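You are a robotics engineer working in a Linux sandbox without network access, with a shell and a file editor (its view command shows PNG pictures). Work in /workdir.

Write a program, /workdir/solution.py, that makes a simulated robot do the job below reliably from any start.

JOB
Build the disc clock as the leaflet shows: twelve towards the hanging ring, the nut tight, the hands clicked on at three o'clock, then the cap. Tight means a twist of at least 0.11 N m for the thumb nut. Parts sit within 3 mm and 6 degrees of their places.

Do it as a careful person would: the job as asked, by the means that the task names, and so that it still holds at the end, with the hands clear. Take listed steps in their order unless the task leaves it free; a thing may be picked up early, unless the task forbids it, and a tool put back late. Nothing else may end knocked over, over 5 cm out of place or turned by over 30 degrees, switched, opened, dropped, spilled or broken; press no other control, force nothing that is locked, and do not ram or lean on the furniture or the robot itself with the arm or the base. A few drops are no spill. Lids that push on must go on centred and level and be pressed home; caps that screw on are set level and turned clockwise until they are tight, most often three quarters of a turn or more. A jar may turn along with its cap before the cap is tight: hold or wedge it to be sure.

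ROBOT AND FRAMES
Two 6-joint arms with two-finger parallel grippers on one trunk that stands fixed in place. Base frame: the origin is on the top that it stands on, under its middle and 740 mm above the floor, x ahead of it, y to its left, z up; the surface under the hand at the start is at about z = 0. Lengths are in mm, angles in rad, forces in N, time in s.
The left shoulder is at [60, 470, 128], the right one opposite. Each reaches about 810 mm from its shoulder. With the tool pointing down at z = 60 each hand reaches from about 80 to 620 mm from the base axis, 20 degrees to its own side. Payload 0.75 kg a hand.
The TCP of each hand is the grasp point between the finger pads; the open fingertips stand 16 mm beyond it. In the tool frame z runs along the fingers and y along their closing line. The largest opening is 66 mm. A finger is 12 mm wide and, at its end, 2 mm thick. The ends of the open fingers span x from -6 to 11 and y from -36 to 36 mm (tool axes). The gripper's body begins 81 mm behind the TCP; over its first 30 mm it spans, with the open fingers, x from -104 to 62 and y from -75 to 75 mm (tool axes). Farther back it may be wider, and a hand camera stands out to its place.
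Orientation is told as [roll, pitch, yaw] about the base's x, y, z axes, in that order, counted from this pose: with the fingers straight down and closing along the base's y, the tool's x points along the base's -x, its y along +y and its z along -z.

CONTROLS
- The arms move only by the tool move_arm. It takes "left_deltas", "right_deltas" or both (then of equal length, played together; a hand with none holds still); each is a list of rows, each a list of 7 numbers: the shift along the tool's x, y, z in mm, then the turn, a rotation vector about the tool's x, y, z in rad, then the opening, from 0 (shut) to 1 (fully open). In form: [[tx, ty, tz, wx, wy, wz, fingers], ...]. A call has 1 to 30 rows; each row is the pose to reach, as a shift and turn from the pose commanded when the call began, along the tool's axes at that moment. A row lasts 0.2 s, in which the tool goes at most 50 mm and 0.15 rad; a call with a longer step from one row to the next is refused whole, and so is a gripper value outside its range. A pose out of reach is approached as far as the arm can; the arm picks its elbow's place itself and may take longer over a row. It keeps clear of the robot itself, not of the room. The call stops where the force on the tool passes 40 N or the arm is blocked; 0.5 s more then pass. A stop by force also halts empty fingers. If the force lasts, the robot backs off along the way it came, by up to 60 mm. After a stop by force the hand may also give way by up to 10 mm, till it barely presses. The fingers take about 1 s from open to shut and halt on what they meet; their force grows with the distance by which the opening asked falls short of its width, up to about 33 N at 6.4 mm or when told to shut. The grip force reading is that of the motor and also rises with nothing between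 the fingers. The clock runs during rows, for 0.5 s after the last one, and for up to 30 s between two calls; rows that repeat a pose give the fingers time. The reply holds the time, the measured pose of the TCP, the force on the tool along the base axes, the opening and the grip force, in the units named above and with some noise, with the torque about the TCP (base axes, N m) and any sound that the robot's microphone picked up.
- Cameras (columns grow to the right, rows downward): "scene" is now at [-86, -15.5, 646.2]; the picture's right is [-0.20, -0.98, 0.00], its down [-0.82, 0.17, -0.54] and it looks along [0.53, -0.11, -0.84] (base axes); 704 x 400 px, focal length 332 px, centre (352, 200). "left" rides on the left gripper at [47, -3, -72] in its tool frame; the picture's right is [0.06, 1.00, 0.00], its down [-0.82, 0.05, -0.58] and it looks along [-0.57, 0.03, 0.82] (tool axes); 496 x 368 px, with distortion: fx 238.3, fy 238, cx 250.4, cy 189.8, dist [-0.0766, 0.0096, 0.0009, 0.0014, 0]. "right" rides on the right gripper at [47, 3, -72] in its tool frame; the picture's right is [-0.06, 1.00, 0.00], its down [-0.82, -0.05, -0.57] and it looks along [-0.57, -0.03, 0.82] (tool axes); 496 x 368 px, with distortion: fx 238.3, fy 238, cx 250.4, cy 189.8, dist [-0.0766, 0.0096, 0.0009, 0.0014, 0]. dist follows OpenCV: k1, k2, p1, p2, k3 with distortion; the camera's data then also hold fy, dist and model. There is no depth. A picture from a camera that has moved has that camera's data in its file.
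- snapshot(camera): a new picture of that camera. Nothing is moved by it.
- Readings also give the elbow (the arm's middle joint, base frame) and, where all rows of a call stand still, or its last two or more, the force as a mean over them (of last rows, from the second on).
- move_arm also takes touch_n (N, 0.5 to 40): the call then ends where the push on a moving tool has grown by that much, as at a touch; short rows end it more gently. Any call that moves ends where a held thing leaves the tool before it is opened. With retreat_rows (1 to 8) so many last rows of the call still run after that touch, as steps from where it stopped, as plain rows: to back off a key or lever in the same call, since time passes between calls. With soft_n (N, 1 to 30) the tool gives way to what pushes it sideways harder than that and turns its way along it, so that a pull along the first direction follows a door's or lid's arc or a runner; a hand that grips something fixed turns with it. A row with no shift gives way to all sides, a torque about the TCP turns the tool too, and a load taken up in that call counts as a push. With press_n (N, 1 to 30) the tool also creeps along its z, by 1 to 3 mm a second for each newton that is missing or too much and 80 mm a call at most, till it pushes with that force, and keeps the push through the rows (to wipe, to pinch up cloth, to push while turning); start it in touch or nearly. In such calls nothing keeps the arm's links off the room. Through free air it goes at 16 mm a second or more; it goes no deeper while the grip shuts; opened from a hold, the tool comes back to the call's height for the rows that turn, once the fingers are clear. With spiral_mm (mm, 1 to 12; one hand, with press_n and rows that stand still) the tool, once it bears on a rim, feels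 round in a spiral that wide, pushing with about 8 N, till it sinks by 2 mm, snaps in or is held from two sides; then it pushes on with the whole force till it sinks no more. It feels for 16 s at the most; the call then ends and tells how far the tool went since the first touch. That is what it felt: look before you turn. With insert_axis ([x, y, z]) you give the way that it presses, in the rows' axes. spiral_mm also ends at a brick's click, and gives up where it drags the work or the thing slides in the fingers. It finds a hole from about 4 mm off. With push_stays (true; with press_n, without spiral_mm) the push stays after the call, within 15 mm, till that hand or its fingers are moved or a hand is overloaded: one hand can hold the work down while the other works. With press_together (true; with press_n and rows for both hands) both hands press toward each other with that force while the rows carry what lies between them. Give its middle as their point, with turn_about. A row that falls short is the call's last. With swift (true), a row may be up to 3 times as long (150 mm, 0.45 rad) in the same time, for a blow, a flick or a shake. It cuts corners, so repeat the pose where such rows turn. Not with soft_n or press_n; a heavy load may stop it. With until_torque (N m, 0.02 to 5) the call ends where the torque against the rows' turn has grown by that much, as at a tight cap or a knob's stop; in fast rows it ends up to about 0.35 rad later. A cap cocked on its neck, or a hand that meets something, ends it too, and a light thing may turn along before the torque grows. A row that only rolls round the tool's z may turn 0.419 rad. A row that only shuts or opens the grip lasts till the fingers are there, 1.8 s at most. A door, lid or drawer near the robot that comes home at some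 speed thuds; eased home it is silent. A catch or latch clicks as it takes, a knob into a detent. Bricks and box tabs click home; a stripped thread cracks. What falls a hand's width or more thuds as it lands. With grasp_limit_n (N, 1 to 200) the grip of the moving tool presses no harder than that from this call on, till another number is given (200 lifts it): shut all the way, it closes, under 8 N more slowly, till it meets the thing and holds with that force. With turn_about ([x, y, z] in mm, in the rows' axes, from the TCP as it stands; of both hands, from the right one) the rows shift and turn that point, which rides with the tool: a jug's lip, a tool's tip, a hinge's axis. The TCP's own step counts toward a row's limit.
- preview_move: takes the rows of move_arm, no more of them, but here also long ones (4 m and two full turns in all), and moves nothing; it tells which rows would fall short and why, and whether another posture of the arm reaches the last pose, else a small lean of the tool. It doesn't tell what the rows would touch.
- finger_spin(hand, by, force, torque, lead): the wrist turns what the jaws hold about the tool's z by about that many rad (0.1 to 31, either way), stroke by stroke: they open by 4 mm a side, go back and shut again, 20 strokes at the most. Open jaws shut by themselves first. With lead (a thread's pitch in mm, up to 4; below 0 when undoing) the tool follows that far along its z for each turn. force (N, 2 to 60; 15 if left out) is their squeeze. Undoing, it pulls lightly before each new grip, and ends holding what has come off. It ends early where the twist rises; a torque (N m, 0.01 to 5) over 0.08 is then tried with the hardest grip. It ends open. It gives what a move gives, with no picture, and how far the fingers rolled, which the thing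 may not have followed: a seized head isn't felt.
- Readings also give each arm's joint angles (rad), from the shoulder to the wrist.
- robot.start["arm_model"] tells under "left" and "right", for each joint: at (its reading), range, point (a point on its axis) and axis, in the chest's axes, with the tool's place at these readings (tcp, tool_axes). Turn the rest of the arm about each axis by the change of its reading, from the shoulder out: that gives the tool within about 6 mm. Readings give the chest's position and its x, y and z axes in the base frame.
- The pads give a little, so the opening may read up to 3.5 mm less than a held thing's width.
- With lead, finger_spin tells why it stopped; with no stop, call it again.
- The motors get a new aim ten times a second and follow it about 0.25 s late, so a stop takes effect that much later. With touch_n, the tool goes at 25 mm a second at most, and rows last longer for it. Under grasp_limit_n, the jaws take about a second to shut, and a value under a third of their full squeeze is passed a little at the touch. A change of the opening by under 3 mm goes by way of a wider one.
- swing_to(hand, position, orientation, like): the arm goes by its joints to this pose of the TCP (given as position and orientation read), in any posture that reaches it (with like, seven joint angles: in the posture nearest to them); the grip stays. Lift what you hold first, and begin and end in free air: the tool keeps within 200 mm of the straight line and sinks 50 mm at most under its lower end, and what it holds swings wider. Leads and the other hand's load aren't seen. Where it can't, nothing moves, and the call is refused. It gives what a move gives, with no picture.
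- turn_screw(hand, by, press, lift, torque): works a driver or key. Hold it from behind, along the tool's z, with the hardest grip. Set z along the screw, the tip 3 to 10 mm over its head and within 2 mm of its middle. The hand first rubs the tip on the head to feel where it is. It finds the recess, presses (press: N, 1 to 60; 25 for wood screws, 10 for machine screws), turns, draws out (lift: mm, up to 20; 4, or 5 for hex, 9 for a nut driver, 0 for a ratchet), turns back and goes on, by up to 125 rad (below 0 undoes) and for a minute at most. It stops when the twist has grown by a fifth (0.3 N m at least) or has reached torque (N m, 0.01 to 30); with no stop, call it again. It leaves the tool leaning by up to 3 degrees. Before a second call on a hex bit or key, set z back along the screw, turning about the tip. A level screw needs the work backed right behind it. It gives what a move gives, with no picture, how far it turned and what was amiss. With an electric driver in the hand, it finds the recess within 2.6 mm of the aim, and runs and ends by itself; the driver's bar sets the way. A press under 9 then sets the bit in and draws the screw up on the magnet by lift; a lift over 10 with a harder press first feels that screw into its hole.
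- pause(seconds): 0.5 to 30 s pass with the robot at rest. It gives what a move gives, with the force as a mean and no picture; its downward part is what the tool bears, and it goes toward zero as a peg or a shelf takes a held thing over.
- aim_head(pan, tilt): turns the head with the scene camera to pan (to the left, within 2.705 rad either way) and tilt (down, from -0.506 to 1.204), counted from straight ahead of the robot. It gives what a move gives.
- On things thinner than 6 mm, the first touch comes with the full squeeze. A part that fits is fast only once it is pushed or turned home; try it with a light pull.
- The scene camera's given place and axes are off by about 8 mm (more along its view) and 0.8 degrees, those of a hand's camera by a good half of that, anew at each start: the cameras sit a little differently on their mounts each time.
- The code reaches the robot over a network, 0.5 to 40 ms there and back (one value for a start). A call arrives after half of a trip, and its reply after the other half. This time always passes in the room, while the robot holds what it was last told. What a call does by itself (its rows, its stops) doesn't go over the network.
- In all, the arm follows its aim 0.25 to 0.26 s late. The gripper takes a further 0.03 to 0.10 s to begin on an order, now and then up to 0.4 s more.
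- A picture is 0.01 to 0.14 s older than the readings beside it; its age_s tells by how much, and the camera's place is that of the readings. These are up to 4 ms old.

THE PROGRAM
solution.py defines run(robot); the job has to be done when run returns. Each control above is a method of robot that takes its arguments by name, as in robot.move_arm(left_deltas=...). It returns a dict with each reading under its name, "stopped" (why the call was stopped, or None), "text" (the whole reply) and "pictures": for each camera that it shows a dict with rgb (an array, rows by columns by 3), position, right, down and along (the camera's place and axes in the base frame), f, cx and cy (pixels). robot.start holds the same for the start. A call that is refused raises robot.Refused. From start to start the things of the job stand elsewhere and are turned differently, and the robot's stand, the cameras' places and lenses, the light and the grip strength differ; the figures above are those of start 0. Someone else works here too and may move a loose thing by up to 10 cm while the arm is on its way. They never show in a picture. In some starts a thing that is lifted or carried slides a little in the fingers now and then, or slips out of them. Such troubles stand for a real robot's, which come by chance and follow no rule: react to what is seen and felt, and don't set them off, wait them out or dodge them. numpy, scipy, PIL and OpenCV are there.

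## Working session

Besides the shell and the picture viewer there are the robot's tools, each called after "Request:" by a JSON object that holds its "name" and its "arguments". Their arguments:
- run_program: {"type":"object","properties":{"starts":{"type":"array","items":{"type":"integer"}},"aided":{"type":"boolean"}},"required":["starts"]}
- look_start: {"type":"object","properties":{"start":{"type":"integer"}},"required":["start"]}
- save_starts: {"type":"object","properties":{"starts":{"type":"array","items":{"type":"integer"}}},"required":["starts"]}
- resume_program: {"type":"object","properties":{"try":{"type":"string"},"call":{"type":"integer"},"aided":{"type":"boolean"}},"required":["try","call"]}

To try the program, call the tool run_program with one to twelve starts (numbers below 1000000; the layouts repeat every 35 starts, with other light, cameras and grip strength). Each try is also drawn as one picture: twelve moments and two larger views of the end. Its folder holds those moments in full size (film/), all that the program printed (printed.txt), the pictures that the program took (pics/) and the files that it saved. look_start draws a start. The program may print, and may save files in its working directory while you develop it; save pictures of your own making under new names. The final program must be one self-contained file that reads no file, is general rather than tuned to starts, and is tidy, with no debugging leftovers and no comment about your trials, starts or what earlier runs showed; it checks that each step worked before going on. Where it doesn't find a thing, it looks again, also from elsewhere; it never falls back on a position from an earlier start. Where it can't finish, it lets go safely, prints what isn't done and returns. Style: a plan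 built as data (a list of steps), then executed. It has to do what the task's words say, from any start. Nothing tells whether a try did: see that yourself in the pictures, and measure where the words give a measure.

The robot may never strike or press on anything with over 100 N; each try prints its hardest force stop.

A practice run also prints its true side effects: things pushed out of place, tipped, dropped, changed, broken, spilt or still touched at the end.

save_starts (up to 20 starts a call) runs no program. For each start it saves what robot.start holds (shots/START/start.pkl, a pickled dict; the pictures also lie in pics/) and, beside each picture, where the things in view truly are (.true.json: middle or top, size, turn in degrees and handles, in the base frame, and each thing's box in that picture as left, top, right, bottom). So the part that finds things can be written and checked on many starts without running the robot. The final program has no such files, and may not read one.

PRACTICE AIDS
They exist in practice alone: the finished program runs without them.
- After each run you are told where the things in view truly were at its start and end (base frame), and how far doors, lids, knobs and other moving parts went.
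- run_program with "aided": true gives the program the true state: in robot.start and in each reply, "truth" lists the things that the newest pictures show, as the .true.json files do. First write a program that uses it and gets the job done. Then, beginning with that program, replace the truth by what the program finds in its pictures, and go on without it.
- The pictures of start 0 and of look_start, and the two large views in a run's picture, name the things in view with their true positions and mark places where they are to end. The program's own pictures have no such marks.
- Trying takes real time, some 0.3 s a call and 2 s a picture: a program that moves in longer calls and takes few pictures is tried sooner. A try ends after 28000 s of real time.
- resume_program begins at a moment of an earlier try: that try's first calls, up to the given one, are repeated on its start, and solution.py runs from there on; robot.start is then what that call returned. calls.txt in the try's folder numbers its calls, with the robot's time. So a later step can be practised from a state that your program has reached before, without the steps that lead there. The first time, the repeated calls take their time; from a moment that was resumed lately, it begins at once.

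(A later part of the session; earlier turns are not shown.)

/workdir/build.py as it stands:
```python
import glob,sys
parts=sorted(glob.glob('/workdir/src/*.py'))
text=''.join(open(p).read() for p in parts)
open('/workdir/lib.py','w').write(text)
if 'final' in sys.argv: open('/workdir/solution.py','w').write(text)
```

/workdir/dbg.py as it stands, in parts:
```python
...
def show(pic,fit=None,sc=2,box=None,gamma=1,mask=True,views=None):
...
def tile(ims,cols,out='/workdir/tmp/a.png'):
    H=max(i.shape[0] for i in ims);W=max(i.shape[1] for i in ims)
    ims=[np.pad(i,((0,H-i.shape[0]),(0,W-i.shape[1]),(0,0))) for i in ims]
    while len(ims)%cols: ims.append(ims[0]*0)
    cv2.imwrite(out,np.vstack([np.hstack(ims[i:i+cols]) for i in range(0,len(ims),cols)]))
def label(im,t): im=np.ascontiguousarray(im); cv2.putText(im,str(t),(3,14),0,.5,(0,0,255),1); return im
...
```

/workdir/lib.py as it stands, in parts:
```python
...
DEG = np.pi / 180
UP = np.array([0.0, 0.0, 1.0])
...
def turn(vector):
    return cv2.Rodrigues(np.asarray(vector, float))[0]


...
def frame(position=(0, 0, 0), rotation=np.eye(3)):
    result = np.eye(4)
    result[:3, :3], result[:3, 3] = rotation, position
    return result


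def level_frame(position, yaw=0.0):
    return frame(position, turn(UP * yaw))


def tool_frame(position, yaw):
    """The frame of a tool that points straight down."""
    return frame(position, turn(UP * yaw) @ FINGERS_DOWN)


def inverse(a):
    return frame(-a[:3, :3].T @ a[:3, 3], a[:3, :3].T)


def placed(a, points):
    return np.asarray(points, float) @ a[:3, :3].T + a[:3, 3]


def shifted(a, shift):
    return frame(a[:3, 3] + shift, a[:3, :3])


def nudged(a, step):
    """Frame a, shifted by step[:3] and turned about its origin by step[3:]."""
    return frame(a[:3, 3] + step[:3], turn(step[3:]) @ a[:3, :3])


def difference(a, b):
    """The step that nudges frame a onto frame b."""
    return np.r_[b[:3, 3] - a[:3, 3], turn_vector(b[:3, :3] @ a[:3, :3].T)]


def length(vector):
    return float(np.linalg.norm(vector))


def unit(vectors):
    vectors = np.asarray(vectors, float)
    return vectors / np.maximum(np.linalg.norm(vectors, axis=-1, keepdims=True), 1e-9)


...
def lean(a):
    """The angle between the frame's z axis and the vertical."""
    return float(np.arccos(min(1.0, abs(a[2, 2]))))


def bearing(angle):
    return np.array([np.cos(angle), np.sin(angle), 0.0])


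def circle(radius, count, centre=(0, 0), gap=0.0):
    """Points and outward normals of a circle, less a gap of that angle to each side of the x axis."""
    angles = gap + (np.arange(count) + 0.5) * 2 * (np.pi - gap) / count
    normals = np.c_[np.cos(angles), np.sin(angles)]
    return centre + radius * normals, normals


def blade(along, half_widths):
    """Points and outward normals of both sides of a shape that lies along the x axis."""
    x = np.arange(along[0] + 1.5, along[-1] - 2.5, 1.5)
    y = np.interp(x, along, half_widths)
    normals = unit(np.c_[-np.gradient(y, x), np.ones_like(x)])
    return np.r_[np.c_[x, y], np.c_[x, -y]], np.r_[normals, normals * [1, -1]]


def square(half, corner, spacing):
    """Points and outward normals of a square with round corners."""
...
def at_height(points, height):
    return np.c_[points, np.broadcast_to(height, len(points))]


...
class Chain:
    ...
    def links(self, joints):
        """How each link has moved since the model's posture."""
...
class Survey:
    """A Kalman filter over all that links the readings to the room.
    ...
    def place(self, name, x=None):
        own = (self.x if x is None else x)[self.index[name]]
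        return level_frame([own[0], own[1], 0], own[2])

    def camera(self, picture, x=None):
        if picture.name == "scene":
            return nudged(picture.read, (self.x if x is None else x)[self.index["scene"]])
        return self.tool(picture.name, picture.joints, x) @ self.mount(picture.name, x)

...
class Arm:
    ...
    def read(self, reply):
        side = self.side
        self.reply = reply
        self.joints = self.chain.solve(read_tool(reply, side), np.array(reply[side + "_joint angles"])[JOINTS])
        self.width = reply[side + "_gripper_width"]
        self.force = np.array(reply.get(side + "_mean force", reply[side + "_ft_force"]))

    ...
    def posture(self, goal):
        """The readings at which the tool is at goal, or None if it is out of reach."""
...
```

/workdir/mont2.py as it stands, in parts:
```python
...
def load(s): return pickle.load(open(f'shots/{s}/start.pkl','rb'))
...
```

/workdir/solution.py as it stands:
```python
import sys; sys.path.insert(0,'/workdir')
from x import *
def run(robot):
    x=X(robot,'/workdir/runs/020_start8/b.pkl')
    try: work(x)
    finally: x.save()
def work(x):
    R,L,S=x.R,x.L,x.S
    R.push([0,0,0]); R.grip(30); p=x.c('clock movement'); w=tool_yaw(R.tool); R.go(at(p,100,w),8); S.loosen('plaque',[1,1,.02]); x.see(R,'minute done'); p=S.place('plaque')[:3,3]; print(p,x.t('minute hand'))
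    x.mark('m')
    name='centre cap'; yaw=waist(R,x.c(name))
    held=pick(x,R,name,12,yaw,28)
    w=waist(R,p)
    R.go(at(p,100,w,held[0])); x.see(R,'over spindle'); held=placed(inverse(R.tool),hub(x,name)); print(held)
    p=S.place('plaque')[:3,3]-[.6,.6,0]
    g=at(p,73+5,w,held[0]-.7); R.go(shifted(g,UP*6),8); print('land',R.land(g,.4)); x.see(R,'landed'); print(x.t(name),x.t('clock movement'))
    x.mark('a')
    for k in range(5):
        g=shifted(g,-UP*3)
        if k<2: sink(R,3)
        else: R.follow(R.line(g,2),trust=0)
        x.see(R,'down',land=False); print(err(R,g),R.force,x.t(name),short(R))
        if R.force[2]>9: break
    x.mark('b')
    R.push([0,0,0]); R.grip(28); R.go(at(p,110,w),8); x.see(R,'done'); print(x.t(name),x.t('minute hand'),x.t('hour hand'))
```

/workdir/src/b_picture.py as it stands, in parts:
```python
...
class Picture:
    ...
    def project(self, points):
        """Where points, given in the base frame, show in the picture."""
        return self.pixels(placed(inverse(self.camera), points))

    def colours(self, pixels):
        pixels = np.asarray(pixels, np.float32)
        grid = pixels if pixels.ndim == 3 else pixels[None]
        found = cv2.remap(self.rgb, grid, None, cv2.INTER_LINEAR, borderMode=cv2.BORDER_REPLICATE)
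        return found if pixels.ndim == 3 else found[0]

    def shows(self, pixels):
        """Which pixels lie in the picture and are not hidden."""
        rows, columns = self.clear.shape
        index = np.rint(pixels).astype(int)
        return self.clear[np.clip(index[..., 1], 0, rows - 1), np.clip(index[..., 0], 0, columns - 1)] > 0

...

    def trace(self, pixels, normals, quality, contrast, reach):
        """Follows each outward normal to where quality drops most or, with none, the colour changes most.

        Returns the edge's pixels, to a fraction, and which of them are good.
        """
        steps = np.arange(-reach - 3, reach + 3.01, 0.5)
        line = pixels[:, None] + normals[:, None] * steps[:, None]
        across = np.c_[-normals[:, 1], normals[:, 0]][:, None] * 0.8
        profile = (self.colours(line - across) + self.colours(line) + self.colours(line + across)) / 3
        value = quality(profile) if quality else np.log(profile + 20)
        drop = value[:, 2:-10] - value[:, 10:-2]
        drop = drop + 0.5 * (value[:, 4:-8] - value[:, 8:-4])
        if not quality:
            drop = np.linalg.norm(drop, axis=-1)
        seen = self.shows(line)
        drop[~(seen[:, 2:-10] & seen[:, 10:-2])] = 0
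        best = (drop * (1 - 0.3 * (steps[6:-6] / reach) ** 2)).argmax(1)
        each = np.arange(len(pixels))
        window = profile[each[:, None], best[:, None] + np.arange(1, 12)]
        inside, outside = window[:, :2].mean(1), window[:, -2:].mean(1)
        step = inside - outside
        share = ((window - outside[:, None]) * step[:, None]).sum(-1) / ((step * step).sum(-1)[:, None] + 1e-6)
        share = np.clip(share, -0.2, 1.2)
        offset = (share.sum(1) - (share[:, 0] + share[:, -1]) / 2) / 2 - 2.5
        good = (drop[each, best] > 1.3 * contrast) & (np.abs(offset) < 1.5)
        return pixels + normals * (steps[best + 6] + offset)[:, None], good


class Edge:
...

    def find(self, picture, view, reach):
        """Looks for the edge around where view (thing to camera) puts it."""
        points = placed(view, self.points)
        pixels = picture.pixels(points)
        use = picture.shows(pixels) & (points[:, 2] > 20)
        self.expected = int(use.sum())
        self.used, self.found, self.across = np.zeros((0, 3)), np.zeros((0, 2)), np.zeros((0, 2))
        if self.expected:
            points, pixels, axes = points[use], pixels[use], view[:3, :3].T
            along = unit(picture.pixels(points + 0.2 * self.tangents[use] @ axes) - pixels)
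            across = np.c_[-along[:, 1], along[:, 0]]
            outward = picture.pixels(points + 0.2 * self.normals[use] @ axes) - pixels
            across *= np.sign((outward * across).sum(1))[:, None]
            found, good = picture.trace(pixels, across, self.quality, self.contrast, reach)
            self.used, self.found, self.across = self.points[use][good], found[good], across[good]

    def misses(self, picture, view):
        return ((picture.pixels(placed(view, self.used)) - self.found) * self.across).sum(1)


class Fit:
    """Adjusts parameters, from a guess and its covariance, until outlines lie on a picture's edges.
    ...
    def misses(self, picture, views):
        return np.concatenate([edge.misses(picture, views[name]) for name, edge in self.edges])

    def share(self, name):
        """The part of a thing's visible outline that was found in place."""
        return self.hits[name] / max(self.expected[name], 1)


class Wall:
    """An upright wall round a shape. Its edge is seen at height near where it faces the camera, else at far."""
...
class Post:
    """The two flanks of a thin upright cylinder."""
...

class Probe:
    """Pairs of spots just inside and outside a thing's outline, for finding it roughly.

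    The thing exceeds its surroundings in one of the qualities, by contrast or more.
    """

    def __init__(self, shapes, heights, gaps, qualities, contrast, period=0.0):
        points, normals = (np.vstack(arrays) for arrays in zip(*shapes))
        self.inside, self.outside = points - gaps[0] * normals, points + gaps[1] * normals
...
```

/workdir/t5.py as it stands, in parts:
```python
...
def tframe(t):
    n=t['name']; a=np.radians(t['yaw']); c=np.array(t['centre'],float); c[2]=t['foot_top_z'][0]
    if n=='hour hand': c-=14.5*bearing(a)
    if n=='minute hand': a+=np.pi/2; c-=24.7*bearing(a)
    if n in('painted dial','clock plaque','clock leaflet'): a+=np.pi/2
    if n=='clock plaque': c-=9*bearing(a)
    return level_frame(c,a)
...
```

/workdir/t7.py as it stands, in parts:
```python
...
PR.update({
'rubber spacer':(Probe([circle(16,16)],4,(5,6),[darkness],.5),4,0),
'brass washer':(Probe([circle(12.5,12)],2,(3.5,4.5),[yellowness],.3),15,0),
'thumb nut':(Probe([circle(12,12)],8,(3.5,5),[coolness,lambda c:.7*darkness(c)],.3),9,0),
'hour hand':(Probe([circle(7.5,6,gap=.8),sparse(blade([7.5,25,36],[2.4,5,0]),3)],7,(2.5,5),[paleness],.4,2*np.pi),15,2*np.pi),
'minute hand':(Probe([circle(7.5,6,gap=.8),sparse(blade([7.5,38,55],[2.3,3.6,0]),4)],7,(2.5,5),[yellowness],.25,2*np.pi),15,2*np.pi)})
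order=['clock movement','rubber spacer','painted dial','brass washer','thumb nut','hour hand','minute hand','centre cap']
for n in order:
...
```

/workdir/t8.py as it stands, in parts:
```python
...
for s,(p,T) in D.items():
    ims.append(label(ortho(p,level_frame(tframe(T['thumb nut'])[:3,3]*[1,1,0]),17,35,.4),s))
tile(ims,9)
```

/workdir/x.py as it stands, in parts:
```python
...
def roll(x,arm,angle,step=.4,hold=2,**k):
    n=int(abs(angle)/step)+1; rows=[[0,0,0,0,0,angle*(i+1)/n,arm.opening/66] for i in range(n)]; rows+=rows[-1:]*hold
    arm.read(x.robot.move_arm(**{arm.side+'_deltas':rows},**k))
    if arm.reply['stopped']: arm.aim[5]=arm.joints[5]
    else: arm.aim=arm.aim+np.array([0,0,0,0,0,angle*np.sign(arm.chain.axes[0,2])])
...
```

View /workdir/tmp/a.png

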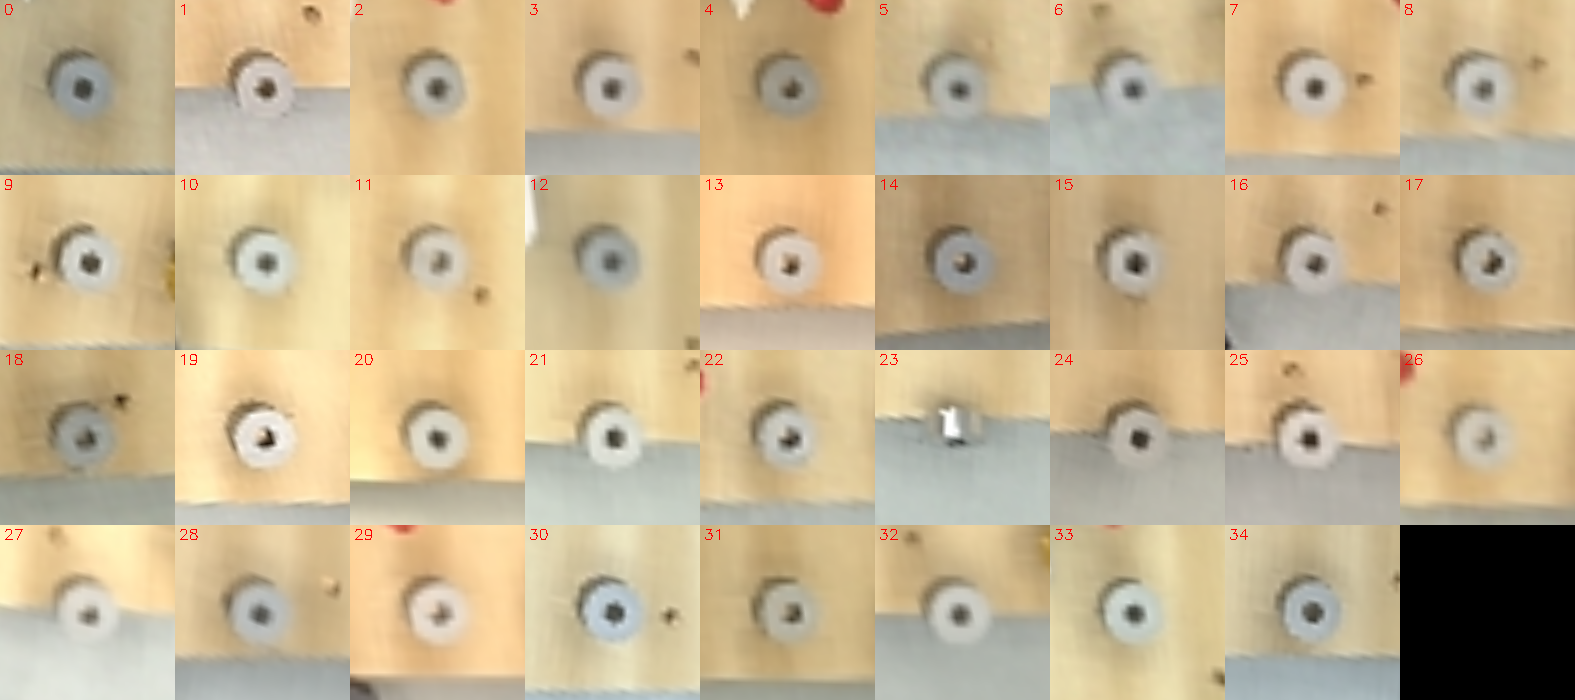

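```bash
cd /workdir && python3 - <<'E'
p='/workdir/src/b_picture.py'; s=open(p).read()
s=s[:s.index('class Probe:')]+'''class Cue:
    """Pairs of spots to both sides of a shape's outline; inside, quality is higher by contrast or more."""

    def __init__(self, shape, heights, gaps, quality, contrast):
        points, normals = shape
        self.sides = [at_height(points + gap * normals, heights) for gap in (-gaps[0], gaps[1])]
        self.quality, self.contrast = quality, contrast

    def sample(self, picture, points):
        pixels = picture.project(points)
        return np.where(picture.shows(pixels), self.quality(picture.colours(pixels)), np.nan)

    def votes(self, inside, outside):
        return np.nan_to_num(np.clip((inside - outside) / self.contrast, -1, 1))


class Probe:
    """Finds a thing roughly by its colours, on a grid of cell mm. It looks the same when turned by period."""

    def __init__(self, cues, cell, period=0.0):
        self.cues, self.cell = cues, cell
        self.extent = max(np.linalg.norm(side[:, :2], axis=1).max() for cue in cues for side in cue.sides)
        self.yaws = np.linspace(0, period, int(period * self.extent / (2 * cell)) + 1, endpoint=False)

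    def score(self, picture, place):
        """From -1 to 1: how well the thing shows at place."""
        return float(np.mean([cue.votes(*(cue.sample(picture, placed(place, side)) for side in cue.sides)).mean()
                              for cue in self.cues]))

    def search(self, picture, area, height, allowed=None, yaws=None, count=1):
        """The best scores and places at this height; area gives the lowest and the highest x and y."""
        pad = int(self.extent / self.cell) + 2
        rows, columns = (np.subtract(area[1], area[0]) / self.cell).astype(int) + 1
        grid = np.stack(np.meshgrid(area[0][0] + self.cell * np.arange(-pad, rows + pad),
                                    area[0][1] + self.cell * np.arange(-pad, columns + pad),
                                    [height], indexing="ij"), -1)[:, :, 0]
        views = {(cue, z): cue.sample(picture, grid + z * UP) for cue in self.cues for z in set(cue.sides[0][:, 2])}
        best, best_yaw = np.full((rows, columns), -1.0), np.zeros((rows, columns))
        for yaw in self.yaws if yaws is None else yaws:
            total = 0
            for cue in self.cues:
                cells = [pad + np.rint(side @ turn(UP * yaw)[:2].T / self.cell).astype(int) for side in cue.sides]
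                total += np.mean([cue.votes(*(views[cue, z][i:i + rows, j:j + columns] for i, j in pair))
                                  for z, *pair in zip(cue.sides[0][:, 2], *cells)], axis=0) / len(self.cues)
            total = cv2.blur(total, (3, 3))
            best_yaw[total > best] = yaw
            best = np.maximum(best, total)
        grid, found = grid[pad:-pad, pad:-pad], []
        if allowed:
            best[~allowed(grid)] = -1
        for _ in range(count):
            cell = np.unravel_index(best.argmax(), best.shape)
            found.append((float(best[cell]), level_frame(grid[cell], best_yaw[cell])))
            best[np.linalg.norm(grid - grid[cell], axis=-1) < self.extent] = -1
        return found
'''
s=s.replace('''    def trace(self, pixels''','''    def edge_maps(self, margin):
        """For each of twelve directions, from 0 to 1: how clearly the colour changes that way."""
        smooth = cv2.GaussianBlur(np.log(self.rgb + 20), (0, 0), 1.0)
        across, down = (cv2.Sobel(smooth, cv2.CV_32F, *order, scale=1 / 8) for order in ((1, 0), (0, 1)))
        slopes = np.array([np.linalg.norm(across * np.cos(angle) + down * np.sin(angle), axis=-1)
                           for angle in np.arange(12) * 15 * DEG])
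        strength = np.maximum(slopes - np.roll(slopes, 6, axis=0), 0)
        return np.pad(strength / (slopes + 0.03) * self.clear, ((0, 0), (margin, margin), (margin, margin)))

    def trace(self, pixels''')
old=s[s.index('    def find(self, picture, view, reach):'):s.index('    def misses(self, picture, view):')]
s=s.replace(old,'''    def project(self, picture, view):
        """The points that show if view leads from the thing to the camera, their pixels and outward normals."""
        points, axes = placed(view, self.points), view[:3, :3].T
        pixels = picture.pixels(points)
        along = unit(picture.pixels(points + 0.2 * self.tangents @ axes) - pixels)
        across = np.c_[-along[:, 1], along[:, 0]]
        across *= np.sign(((picture.pixels(points + 0.2 * self.normals @ axes) - pixels) * across).sum(1))[:, None]
        use = picture.shows(pixels) & (points[:, 2] > 20)
        return self.points[use], pixels[use], across[use]

    def find(self, picture, view, reach):
        """Looks for the edge within reach pixels of where view puts it."""
        self.used, self.found, self.across = self.project(picture, view)
        self.expected = len(self.used)
        if self.expected:
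            found, good = picture.trace(self.found, self.across, self.quality, self.contrast, reach)
            self.used, self.found, self.across = self.used[good], found[good], self.across[good]

''')
open(p,'w').write(s)
E
cat > src/e_parts.py <<'E'


# ---------------------------------------------------------------- the parts

class Shape:
    """What a thing looks like from close by: walls and posts in its own frame."""

    def __init__(self, *features):
        self.features = features

    def outline(self, view):
        return [feature.edge(view) for feature in self.features]

    def match(self, picture, eye, guesses, reach):
        """Slides the outline of each guess over the picture, by up to reach pixels across and down.

        Returns scores and frames, the best first. The frames are given like eye, that of the camera.
        """
        margin, room, found = max(reach), inverse(eye), []
        maps = picture.edge_maps(margin)
        for guess in guesses:
            edges = self.outline(room @ guess)
            total = np.zeros((2 * reach[1] + 1, 2 * reach[0] + 1))
            for edge in edges:
                _, pixels, across = edge.project(picture, room @ guess)
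                ways = np.rint(np.arctan2(across[:, 1], across[:, 0]) / (15 * DEG)).astype(int) % 12
                for way, (column, row) in zip(ways, np.rint(pixels).astype(int) + margin - reach):
                    total += maps[way, row:row + total.shape[0], column:column + total.shape[1]]
            row, column = np.unravel_index(total.argmax(), total.shape)
            spots = picture.pixels(placed(room, guess[:3, 3] + np.eye(3, k=-1)))
            shift = np.linalg.lstsq((spots[1:] - spots[0]).T, np.subtract([column, row], reach), rcond=1e-3)[0]
            found.append((total.max() / sum(len(edge.points) for edge in edges), shifted(guess, np.r_[shift, 0])))
        return sorted(found, key=lambda each: -each[0])

    def fit(self, picture, eye, guess, doubt, reaches=(4, 2, 2)):
        """Fits the thing's frame from a guess, with so much doubt in its shift and turn."""
        room = inverse(eye)
        fit = Fit(picture, lambda x: {"thing": room @ nudged(guess, x)}, lambda name, view: self.outline(view),
                  np.zeros(6), np.diag(np.square(doubt)), reaches)
        fit.frame, fit.quality = nudged(guess, fit.x), fit.share("thing")
        return fit


def hole(radius, height):
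    return Wall(circle(radius, int(8 + 4 * radius)), height, height)


SH = {
 "clock movement": Shape(Wall(square(27.75, 3, 3), 1.7, 15), Post(4.0, 22, 38), Post(2.75, 41, 48), Post(1.6, 51, 60)),
 "rubber spacer": Shape(Wall(circle(16, 48), 0.8, 8.1), hole(4.45, 9)),
 "painted dial": Shape(Wall(circle(60, 100), 0, 1.2), hole(7.5, 1.2), *[
    Wall(circle(5.3, 16, 50 * bearing(k * np.pi / 2)[:2]), 1.2, 10.5) for k in range(4)]),
 "brass washer": Shape(Wall(circle(12.4, 40), 2, 2), hole(4.4, 2)),
 "thumb nut": Shape(Wall(circle(11.75, 40), 9.3, 9.3), hole(4.25, 9.3)),
 "hour hand": Shape(Wall(circle(7.45, 28, gap=0.5), 0.3, 8), Wall(blade([7.5, 25, 36], [2.4, 5, 0]), 7.3, 8), hole(2.9, 8)),
 "minute hand": Shape(Wall(circle(7.45, 28, gap=0.5), 0.3, 8), Wall(blade([7.5, 38, 55], [2.3, 3.6, 0]), 7.3, 8), hole(1.9, 8)),
 "centre cap": Shape(Wall(circle(6.45, 32), 0.3, 9.2))}
E
python3 build.py
cat > t9.py <<'E'
from dbg import *
ims=[]
for r,idx,n,tips,yaw,y0 in [('010_start8',[7,8,9,10],'clock movement',7,0,0),('010_start20',[7,8,9,10],'clock movement',7,0,0),('011_start8',[3,4,5,6,7,8,9,10],'rubber spacer',1.5,0,0),('013_start8',[21,22,23,24,25,26,27,28],'brass washer',-3,0,0),('013_start8',[34,35,36,37,38,39],'thumb nut',2,0,0),('019_start8',[5,6,7,8,9,10],'hour hand',2.5,0,0),('020_start8',[5,6,7,8,9,10],'minute hand',2.5,np.pi,0),('021_start8',[4,5,6,7,8,9],'centre cap',3,0,0)]:
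    pics,calls=pickle.load(open(f'runs/{r}/log.pkl','rb'))
    for i in idx:
        p=pics[i]; p.clear[3:-3,3:-3]=1; t=time.time()
        g=frame([2.5,0,16+tips],turn(UP*yaw)@np.diag([1.,-1,-1]))
        G=[nudged(g,np.array([0,0,dz,0,a*DEG,0])) for dz in (-3,0,3,6,9) for a in range(-24,25,6)]
        m0=SH[n].match(p,p.mount,[g],(2,14))[0]; m=SH[n].match(p,p.mount,G,(2,20))[0]
        f=SH[n].fit(p,p.mount,m0[1],[2,.4,.6,.01,.03,.05]); f2=SH[n].fit(p,p.mount,m[1],[2,.4,4,.01,.15,.05])
        d=difference(g,f.frame); d2=difference(g,f2.frame); dm=difference(g,m[1])
        print(n[-6:],i,f'{m0[0]:.2f}',d[:3],(d[3:]/DEG).round(1),round(f.quality,2),f'| {m[0]:.2f}',dm[2],round(dm[4]/DEG),d2[:3],(d2[3:]/DEG).round(1),round(f2.quality,2),round(time.time()-t,1))
        h=45 if n!='clock movement' else 110; c=(250,160)
        if i in idx[1:4]: ims.append(label(show(p,f,125/h,(c[0]-h,c[1]-h,c[0]+h,c[1]+h),mask=False,gamma=.7),i))
tile(ims,6)
E
python3 t9.py
```

```text
vement 7 0.62 [-2.5  -0.62 -3.69] [ 0.4 -4.8  0.2] 0.72 | 0.73 -3.0 0 [-1.48 -0.58 -5.68] [ 0.  -0.7  0.2] 0.91 0.2
vement 8 0.62 [-2.7  -0.55 -3.33] [ 0.4 -5.5  0.3] 0.7 | 0.72 -3.0 0 [-1.48 -0.59 -5.72] [ 0.  -0.4  0.3] 0.9 0.2
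vement 9 0.62 [-2.66 -0.48 -3.49] [ 0.3 -5.3  0.4] 0.71 | 0.72 -3.0 0 [-1.48 -0.58 -5.72] [-0.  -0.4  0.2] 0.93 0.2
vement 10 0.61 [-2.36 -0.62 -3.44] [ 0.3 -4.3  0.4] 0.69 | 0.71 -3.0 0 [-1.42 -0.55 -5.21] [-0.1 -0.6  0.4] 0.9 0.2
vement 7 0.74 [ 2.32  0.04 -0.04] [-0.7  3.  -0.3] 0.6 | 0.74 0.0 0 [ 2.37  0.06 -0.04] [-0.8  3.4 -0.3] 0.59 0.2
vement 8 0.76 [ 3.95 -0.08 -0.96] [-0.  -0.6 -0. ] 0.87 | 0.77 -3.0 0 [ 3.96 -0.07 -1.  ] [-0.  -0.6 -0. ] 0.87 0.2
vement 9 0.45 [ 5.38 -0.66  1.27] [-0.6  4.9 -0.3] 0.34 | 0.72 6.0 -12 [ 1.71 -0.02  7.69] [ -0.  -10.2   0.2] 0.88 0.2
vement 10 0.45 [4.88 0.1  1.6 ] [0.2 6.9 0.5] 0.4 | 0.66 6.0 -12 [2.2  0.07 7.31] [-0.1 -9.6  0.4] 0.9 0.2
spacer 3 0.71 [ 0.83 -0.5   0.05] [ 0.1 -0.6  0. ] 0.88 | 0.71 0.0 0 [ 0.75 -0.51  0.16] [ 0.1 -1.1  0. ] 0.88 0.2
spacer 4 0.74 [ 0.78 -0.56  0.4 ] [ 0.1  0.3 -0. ] 0.86 | 0.74 3.0 0 [ 0.66 -0.57  0.6 ] [ 0.2 -0.   0. ] 0.88 0.2
spacer 5 0.68 [ 0.87 -0.58  0.26] [ 0.1  0.3 -0. ] 0.77 | 0.68 0.0 0 [ 0.84 -0.58  0.32] [ 0.1  0.3 -0. ] 0.77 0.2
spacer 6 0.69 [ 0.85 -0.59  0.2 ] [ 0.2  0.1 -0. ] 0.85 | 0.69 0.0 0 [ 0.82 -0.6   0.25] [ 0.2  0.1 -0. ] 0.85 0.2
spacer 7 0.70 [ 0.89 -0.58  0.15] [ 0.2  0.1 -0. ] 0.85 | 0.70 0.0 0 [ 0.87 -0.58  0.2 ] [ 0.2  0.1 -0. ] 0.85 0.1
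spacer 8 0.72 [ 0.9  -0.6   0.11] [ 0.1  0.3 -0. ] 0.88 | 0.72 0.0 0 [ 0.9  -0.6   0.13] [ 0.1  0.4 -0. ] 0.88 0.1
spacer 9 0.66 [ 0.89 -0.59  0.09] [ 0.   0.4 -0. ] 0.84 | 0.66 0.0 0 [ 0.97 -0.6  -0.02] [ 0.   0.9 -0. ] 0.82 0.2
spacer 10 0.55 [ 0.84 -0.58  0.47] [-0.1  4.   0.1] 0.75 | 0.60 0.0 6 [ 1.45 -0.56 -0.35] [ 0.   7.2 -0. ] 0.7 0.1
washer 21 0.64 [ 0.31 -0.67  0.51] [ 0.  2. -0.] 0.82 | 0.66 -3.0 6 [ 0.33 -0.67  0.49] [-0.   3.5  0. ] 0.77 0.2
washer 22 0.78 [ 0.72 -0.61  0.34] [ 0.1  0.4 -0. ] 0.95 | 0.79 6.0 -6 [-0.14 -0.76  1.86] [ 0.1 -1.9  0.2] 0.95 0.1
washer 23 0.68 [ 1.14 -0.61 -0.18] [-0.  -1.2 -0. ] 0.85 | 0.68 0.0 0 [ 0.96 -0.63  0.09] [-0.  -2.1 -0. ] 0.85 0.1
washer 24 0.63 [ 1.23 -0.52 -0.04] [ 0.  -0.8  0. ] 0.82 | 0.67 3.0 6 [ 0.86 -0.6   0.65] [ 0.  -2.3 -0. ] 0.77 0.1
washer 25 0.68 [ 1.18 -0.43 -0.2 ] [ 0.1 -0.   0. ] 0.8 | 0.68 0.0 6 [ 1.46 -0.39 -0.69] [ 0.1  0.5 -0.1] 0.82 0.1
washer 26 0.61 [ 1.18 -0.42 -0.11] [ 0.1 -0.  -0. ] 0.77 | 0.64 -3.0 6 [ 1.63 -0.37 -0.96] [ 0.   1.5 -0. ] 0.86 0.1
washer 27 0.66 [ 0.99 -0.5  -0.05] [-0.  -0.7 -0. ] 0.86 | 0.67 -3.0 0 [ 0.97 -0.53 -0.02] [-0. -1. -0.] 0.91 0.1
washer 28 0.54 [ 0.01 -0.74  0.38] [-0.   0.7  0. ] 0.51 | 0.62 -3.0 12 [ 0.93 -0.74  0.64] [ 0.1 10.7 -0.3] 0.77 0.1
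mb nut 34 0.64 [-2.17 -0.62 -0.04] [-0.   0.3  0. ] 0.91 | 0.67 3.0 0 [-2.37 -0.65  0.23] [-0.  0. -0.] 0.91 0.1
mb nut 35 0.54 [-2.15 -0.62  0.12] [-0.   0.4  0. ] 0.71 | 0.56 3.0 0 [-2.89 -0.72  1.04] [-0.  -0.9 -0. ] 0.71 0.1
mb nut 36 0.55 [-2.11 -0.62  0.01] [ 0.   0.6 -0. ] 0.78 | 0.57 3.0 0 [-2.29 -0.65  0.26] [ 0.1  0.5 -0. ] 0.8 0.1
mb nut 37 0.65 [-2.22 -0.64 -0.13] [ 0.1 -0.3  0. ] 0.86 | 0.66 3.0 0 [-2.62 -0.66  0.21] [ 0.1 -1.5  0. ] 0.85 0.1
mb nut 38 0.62 [-2.22 -0.64 -0.05] [-0.  -0.1 -0. ] 0.86 | 0.66 3.0 6 [-2.3  -0.65  0.06] [ 0.  -0.2 -0. ] 0.86 0.1
mb nut 39 0.63 [-2.37 -0.69 -0.09] [ 0.1 -0.8  0. ] 0.86 | 0.69 6.0 0 [-3.31 -0.73  0.83] [ 0.  -3.1  0. ] 0.88 0.1
r hand 5 0.64 [-1.52 -0.54 -0.1 ] [-0.1 -0.8 -0.4] 0.86 | 0.65 3.0 0 [-1.72 -0.61  0.07] [ 0.1 -1.6 -0.4] 0.86 0.2
r hand 6 0.55 [-1.42 -0.6  -0.08] [-0.  -0.7 -0.2] 0.72 | 0.56 3.0 0 [-1.79 -0.64  0.32] [-0.  -2.  -0.2] 0.72 0.2
r hand 7 0.62 [-1.34 -0.5  -0.17] [-0.  -1.  -0.5] 0.78 | 0.62 3.0 0 [-1.53 -0.54 -0.01] [ 0.  -2.1 -0.5] 0.78 0.2
r hand 8 0.60 [-1.2  -0.57 -0.31] [-0.  -0.4 -0.3] 0.79 | 0.61 3.0 0 [-1.21 -0.58 -0.44] [ 0.  -0.8 -0.3] 0.79 0.2
r hand 9 0.69 [-1.28 -0.42 -0.21] [ 0.  -0.5 -0.7] 0.91 | 0.70 3.0 0 [-1.42 -0.44 -0.16] [ 0.1 -1.5 -0.6] 0.89 0.2
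r hand 10 0.65 [-1.3  -0.46 -0.29] [ 0.  -1.  -0.6] 0.8 | 0.66 3.0 0 [-1.43 -0.51 -0.28] [ 0.1 -2.  -0.5] 0.78 0.2
e hand 5 0.51 [ 2.83 -0.61  0.08] [ 0.  -0.5  2.8] 0.99 | 0.54 0.0 -12 [ 2.58 -0.69  0.53] [ 0.3 -1.   2.8] 1.0 0.2
e hand 6 0.53 [ 2.78 -0.63 -0.04] [-0.  -0.6  3. ] 0.98 | 0.58 9.0 -24 [-4.92 -1.29  8.13] [  0.4 -23.5   2. ] 0.61 0.2
e hand 7 0.52 [ 2.97 -0.67 -0.06] [ 0.1 -0.4  3. ] 0.97 | 0.56 -3.0 -6 [ 3.09 -0.65 -0.31] [ 0.2 -0.2  3. ] 0.95 0.2
e hand 8 0.48 [ 2.8  -0.64  0.07] [-0.  -0.6  3. ] 0.95 | 0.54 0.0 -12 [ 2.6  -0.7   0.46] [ 0.3 -0.9  3. ] 0.95 0.2
e hand 9 0.50 [ 2.8  -0.64  0.08] [ 0.  -0.5  3. ] 0.95 | 0.55 0.0 -12 [ 2.63 -0.72  0.43] [ 0.4 -0.9  3. ] 0.95 0.2
e hand 10 0.53 [ 2.8  -0.66  0.08] [-0.  -0.6  3. ] 0.97 | 0.56 0.0 -12 [ 2.6  -0.72  0.46] [ 0.3 -0.9  3. ] 0.97 0.2
re cap 4 0.56 [ 0.53 -0.54  0.03] [-0.  -0.2 -0. ] 0.72 | 0.61 0.0 24 [ 1.7  -0.65  1.22] [-0.1 24.2  0.2] 0.75 0.1
re cap 5 0.66 [ 0.41 -0.53  0.18] [-0.  -0.6 -0. ] 0.88 | 0.69 -3.0 -12 [ 0.83 -0.36 -1.74] [ 0.1 -8.8  0.2] 0.91 0.1
re cap 6 0.60 [ 0.45 -0.46  0.32] [-0.1 -0.8 -0. ] 0.91 | 0.61 -3.0 -12 [ 0.73 -0.39 -1.33] [ 0.1 -9.4  0.3] 0.88 0.1
re cap 7 0.62 [ 0.65 -0.47  0.15] [-0.  -0.4 -0. ] 0.91 | 0.64 -3.0 -12 [ 1.11 -0.31 -1.84] [ 0.1 -8.5  0.3] 0.88 0.1
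re cap 8 0.61 [ 0.6  -0.46  0.12] [ 0.  -0.3  0. ] 0.94 | 0.63 -3.0 -12 [ 1.   -0.4  -1.79] [ 0.1 -8.7  0.4] 0.91 0.1
re cap 9 0.59 [ 0.52 -0.44  0.11] [-0.1 -0.3 -0. ] 0.78 | 0.62 0.0 -6 [ 0.5  -0.44 -0.42] [ 0.  -5.4  0. ] 0.81 0.1
```

View /workdir/tmp/a.png

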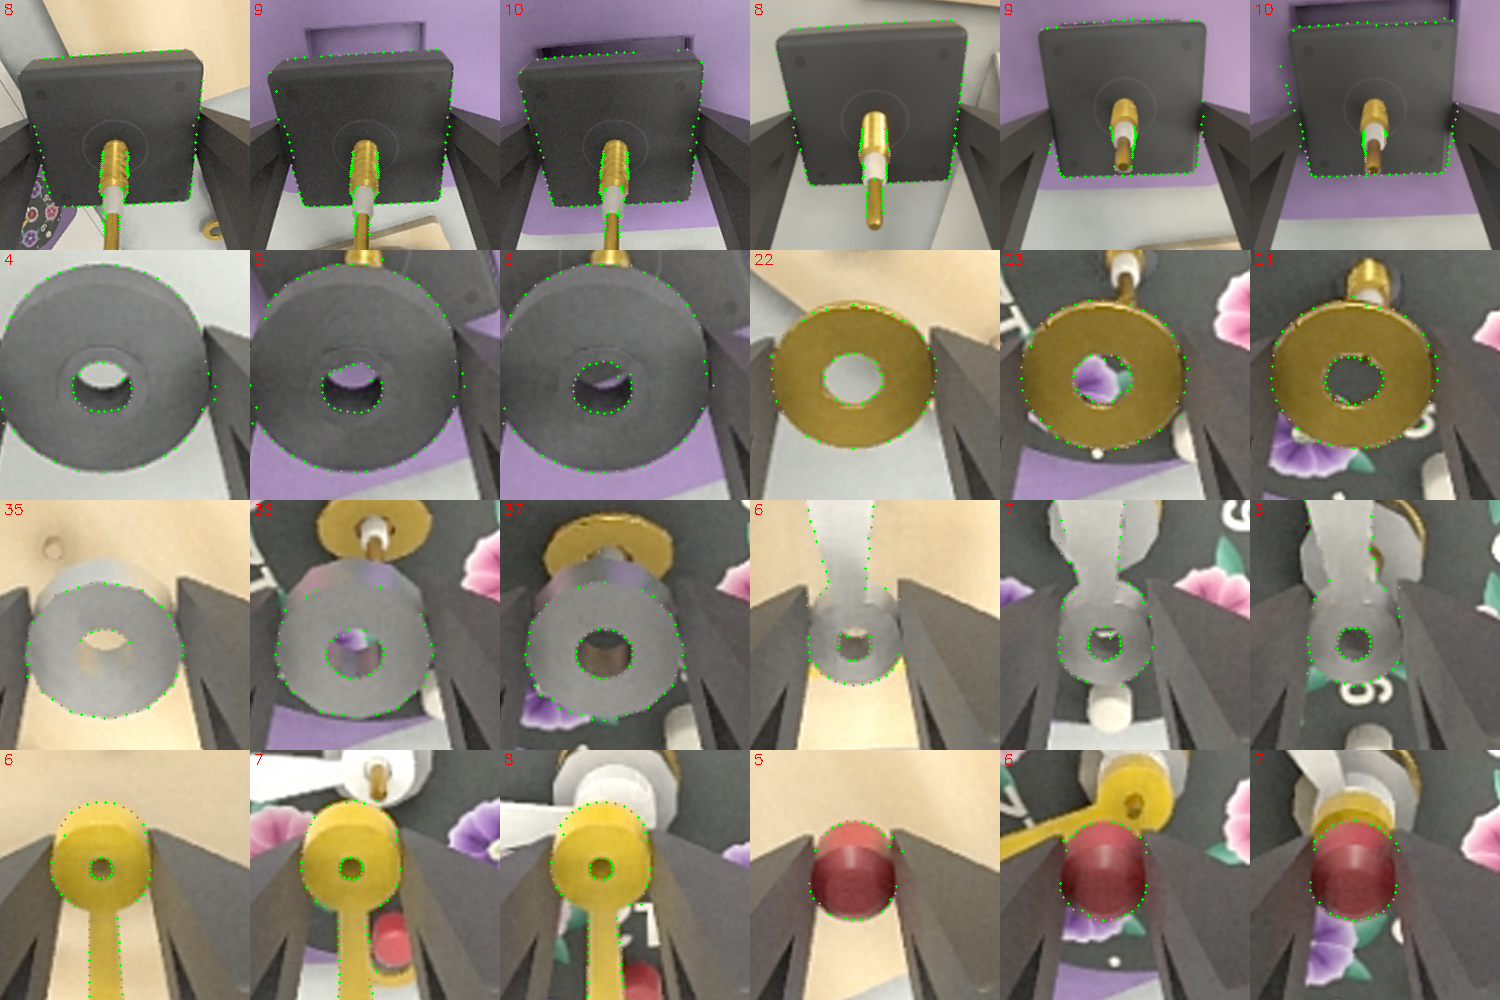

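```bash
cd /workdir && cat > t10.py <<'E'
from dbg import *
ims=[]
PL=Shape(Wall(square(74.7,22,4),None,20,purpleness,.12))
def spindle(z0):
    f=[Post(r,max(a,z0),b) for r,a,b in((4,31,50),(2.75,52,60),(1.6,62,72)) if b>z0+1]
    return Shape(*f,Wall(circle(1.5,12),None,72.5),*([Wall(circle(2.75,16),None,60)] if z0<55 else []),*([Wall(circle(3.9,20),None,51)] if z0<48 else []))
for r,idx,z0 in [('010_start8',[13],31),('011_start8',[5,13,15],38),('013_start8',[1,2,17,23,30,36],42),('019_start8',[1,7],52),('020_start8',[1,7],60),('021_start8',[0,6],69)]:
    pics,calls=pickle.load(open(f'runs/{r}/log.pkl','rb'))
    for i in idx:
        p=pics[i]; g=p.plaque; cam=p.camera
        fp=PL.fit(p,cam,g,[1,1,1e-3,1e-5,1e-5,.02]); fp6=PL.fit(p,cam,g,[1,1,2,.02,.02,.02]); g=fp.frame
        away=unit((g[:3,3]-cam[:3,3])*[1,1,0]); T=p.tool; ax=np.array([T[:3,0],T[:3,1]])
        o=f'{r[:3]} {i} h{cam[2,3]:.0f} pl6 {fp6.x[2]:.2f} {(fp6.x[3:5]/DEG).round(2)}'
        for n,sh,z in (('mov',SH['clock movement'],12),('dial',SH['painted dial'],37),('sp',spindle(z0),0),('nut',SH['thumb nut'],41),('hour',SH['hour hand'],51),('min',SH['minute hand'],60)):
            if n=='mov' and (z0>40 and i>2) or n=='dial' and (z0<40 or i<3 and z0==42) or n=='nut' and z0!=52 or n=='hour' and z0!=60 or n=='min' and z0!=69: continue
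            G=[nudged(g,np.r_[0,0,z,0,0,a*DEG]) for a in (range(0,360,3) if n in('dial','hour','min') else [0])]
            m=sh.match(p,cam,G,(6,6))[0]; f=sh.fit(p,cam,m[1],[2,2,1e-3 if n!='dial' else 1,*[1e-5 if n!='dial' else .05]*2,.05])
            o+=f' | {n} {ax@(f.frame-g)[:3,3]} {f.quality:.2f}'+(f' z{f.frame[2,3]:.1f} t{lean(f.frame)/DEG:.1f}' if n=='dial' else '')
            if n=='sp': c=p.project(g[:3,3]+55*UP); h=30; ims.append(label(show(p,f,120/h,(c[0]-h,c[1]-h,c[0]+h,c[1]+h),mask=False,gamma=.7),i))
        print(o)
tile(ims,8)
E
python3 t10.py
```

```text
010 13 h179 pl6 -0.02 [-0.11 -0.08] | mov [1.05 0.25] 0.74 | sp [-0.56 -0.  ] 0.80
011 5 h189 pl6 -0.06 [ 0.01 -0.19] | mov [1.62 0.18] 0.35 | sp [4.73 0.93] 0.19
011 13 h192 pl6 -0.02 [ 0.02 -0.24] | mov [1.59 0.01] 0.58 | sp [0.07 0.  ] 0.70
011 15 h206 pl6 0.11 [-0.04  0.02] | mov [-0.18  0.12] 0.59 | sp [-0.21  0.22] 0.61
013 1 h207 pl6 0.13 [-0.19  0.14] | mov [-0.13  0.26] 0.62 | sp [0.49 0.3 ] 0.65
013 2 h206 pl6 0.03 [-0.7  -0.09] | mov [1.7  0.22] 0.69 | sp [-0.18  0.49] 0.69
013 17 h202 pl6 -0.07 [ 0.13 -0.26] | dial [ 0.69 -2.25] 0.68 z37.5 t2.6 | sp [-0.13  0.13] 0.64
013 23 h189 pl6 -0.01 [-0.02 -0.06] | dial [-1.87 -0.26] 0.76 z37.3 t2.8 | sp [0.77 0.1 ] 0.71
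013 30 h194 pl6 -0.12 [-0.03 -0.27] | dial [-2.23 -0.22] 0.74 z37.3 t2.5 | sp [-1.53  0.05] 0.38
013 36 h190 pl6 -0.03 [-0.04 -0.13] | dial [-2.09 -0.09] 0.70 z37.4 t2.4 | sp [-3.09  0.99] 0.34
019 1 h198 pl6 0.07 [-0.17  0.  ] | mov [-0.83 -0.14] 0.52 | dial [-3.81 -0.19] 0.71 z37.6 t0.1 | sp [-0.24  0.03] 0.72 | nut [-0.87 -0.05] 0.86
019 7 h190 pl6 -0.01 [-0.15  0.04] | dial [-1.81 -1.03] 0.68 z37.6 t0.1 | sp [3.05 2.12] 0.26 | nut [0.83 0.07] 0.42
020 1 h191 pl6 -0.13 [-0.06  0.18] | mov [ 3.58 -3.18] 0.25 | dial [-3.05 -1.06] 0.74 z37.5 t0.1 | sp [-0.32 -0.15] 0.96 | hour [-0.61  0.08] 0.74
020 7 h190 pl6 -0.02 [-0.07 -0.03] | dial [-0.76  2.42] 0.65 z37.4 t0.4 | sp [0.56 0.33] 0.77 | hour [ 0.23 -0.23] 0.79
021 0 h191 pl6 0.02 [0.09 0.06] | mov [-5.82 -4.93] 0.28 | dial [-1.17  2.87] 0.65 z37.6 t0.4 | sp [-0.14  0.25] 1.00 | min [-0.3   0.47] 0.93
021 6 h192 pl6 0.04 [-0.37 -0.  ] | dial [-2.57 -0.25] 0.73 z37.6 t0.3 | sp [-0.41 -0.32] 0.92 | min [ 0.2  -0.26] 0.79
```

View /workdir/tmp/a.png

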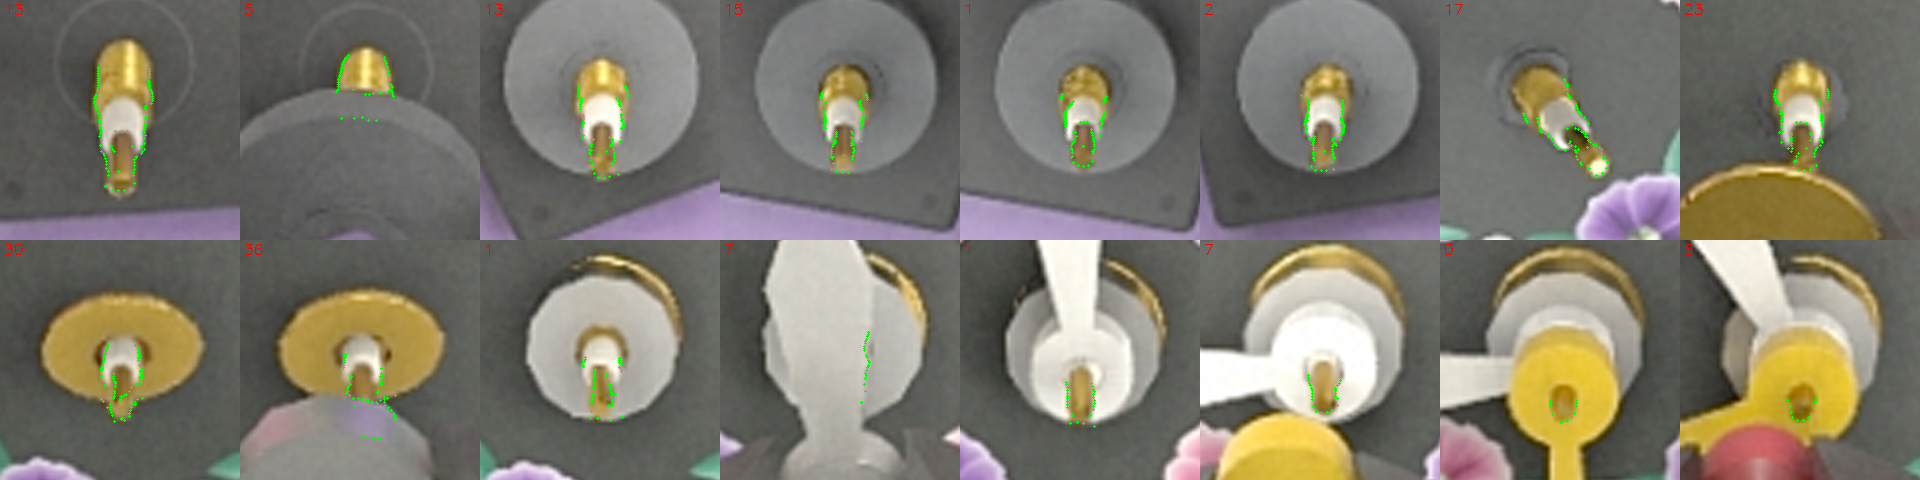

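```bash
cd /workdir
cat > t11.py <<'E'
from t5 import *
D=pickle.load(open('tmp/scenes.pkl','rb'))
st=pickle.load(open('shots/0/start.pkl','rb'))
class R: start=st
S=Survey(st); L=Arm(R,S,'left'); Rr=Arm(R,S,'right')
print(L.chain.points,L.chain.axes,L.chain.limits,L.chain.zero)
def corner(a,j): return placed(a.chain.links(j)[1],a.chain.points[2]-[60,0,0]),placed(a.chain.links(j)[1],a.chain.points[2])
for s in (31,21,26,17,34,23,3,8):
    T=D[s][1]; g=tframe(T['painted dial']); o=''
    for k in range(4):
        p=placed(g,50*bearing(k*np.pi/2)); 
        o+=f' | r{length((p-L.chain.shoulder)[:2]):.0f}'
        for z in (49,70,120):
            j=L.posture(tool_frame([*p[:2],z],-1)); o+=' -' if j is None else f' {corner(L,j)[0][1]:.0f}'
    print(s,o)
for r in (110,127,150,200,540,560,570,580,590,600):
    print(r,[(None if (j:=Rr.posture(tool_frame([60+r*.3,-470+r*.954,z],1))) is None else j[[1,2,4]].round(2).tolist()) for z in (17,60,120,150)])
E
python3 t11.py; grep -h -i -B1 -A3 "wall" runs/00[2-7]*/printed.txt | head -20
```

```text
Traceback (most recent call last):
  File "/workdir/t11.py", line 1, in <module>
    from t5 import *
  File "/workdir/t5.py", line 14, in <module>
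    PR={'clock plaque':(Probe([square(75,22,18)],12,(8,10),[purpleness],.12,np.pi/2),0,np.pi/2),
                        ~~~~~^^^^^^^^^^^^^^^^^^^^^^^^^^^^^^^^^^^^^^^^^^^^^^^^^^^^^^^
TypeError: Probe.__init__() takes from 3 to 4 positional arguments but 7 were given
```

```bash
cd /workdir && cat >> dbg.py <<'E'
def tframe(t):
    n=t['name']; a=np.radians(t['yaw']); c=np.array(t['centre'],float); c[2]=t['foot_top_z'][0]
    if n=='hour hand': c-=14.5*bearing(a)
    if n=='minute hand': a+=np.pi/2; c-=24.5*bearing(a)
    if n in('painted dial','clock plaque','clock leaflet'): a+=np.pi/2
    if n=='clock plaque': c-=9*bearing(a)
    return level_frame(c,a)
E
sed -i '1s/.*/from dbg import */' t11.py; python3 t11.py; grep -l -i "wall" runs/*/printed.txt runs/*/calls.txt | head
```

```text
[[ 59.9 470.1  80.1]
 [ 59.9 470.1 128.1]
 [ 99.4 470.1 431.4]
 [299.3 469.9 438.4]
 [399.3 469.8 441.9]
 [397.2 469.9 337.2]] [[ 0.    0.   -1.  ]
 [ 0.    1.    0.  ]
 [ 0.    1.    0.  ]
 [-1.    0.   -0.04]
 [ 0.    1.    0.  ]
 [ 0.02 -0.    1.  ]] [[-3.05  3.05]
 [-1.82  1.22]
 [ 0.03  3.11]
 [-3.05  3.05]
 [-1.83  2.2 ]
 [-3.05  3.05]] [ 0.   -0.07  1.6  -0.    1.63  0.  ]
31  | r161 566 577 592 | r134 630 643 661 | r205 557 572 596 | r223 529 541 562
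21  | r200 536 547 565 | r147 604 616 635 | r206 555 570 594 | r247 511 524 546
26  | r209 519 528 543 | r149 581 592 608 | r202 554 568 590 | r249 506 517 536
17  | r230 519 530 550 | r162 582 594 613 | r195 567 582 606 | r255 507 520 544
34  | r175 586 600 623 | r175 592 608 632 | r245 521 535 561 | r245 519 533 558
23  | r197 561 576 599 | r166 603 618 642 | r235 531 546 572 | r258 508 522 547
3  | r185 561 574 594 | r167 599 614 637 | r237 527 541 567 | r250 510 523 546
8  | r224 532 545 568 | r208 556 571 596 | r279 489 503 527 | r291 478 490 512
110 [[-0.6, 2.87, 0.87], [-0.75, 2.76, 1.13], [-0.85, 2.59, 1.4], [-0.86, 2.5, 1.51]]
127 [[-0.51, 2.82, 0.83], [-0.66, 2.72, 1.08], [-0.77, 2.56, 1.35], [-0.79, 2.47, 1.47]]
150 [[-0.41, 2.75, 0.79], [-0.55, 2.67, 1.03], [-0.67, 2.51, 1.3], [-0.69, 2.42, 1.41]]
200 [[-0.22, 2.6, 0.76], [-0.35, 2.53, 0.97], [-0.47, 2.39, 1.22], [-0.5, 2.31, 1.34]]
540 [[0.77, 1.08, 1.29], [0.73, 1.01, 1.4], [0.71, 0.86, 1.58], [0.72, 0.74, 1.69]]
560 [[0.86, 0.92, 1.36], [0.83, 0.83, 1.48], [0.83, 0.63, 1.68], [0.89, 0.41, 1.84]]
570 [[0.91, 0.82, 1.41], [0.89, 0.72, 1.53], [0.93, 0.44, 1.77], None]
580 [[0.97, 0.7, 1.47], [0.96, 0.58, 1.6], None, None]
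590 [[1.05, 0.54, 1.54], [1.09, 0.33, 1.72], None, None]
600 [None, None, None, None]
```

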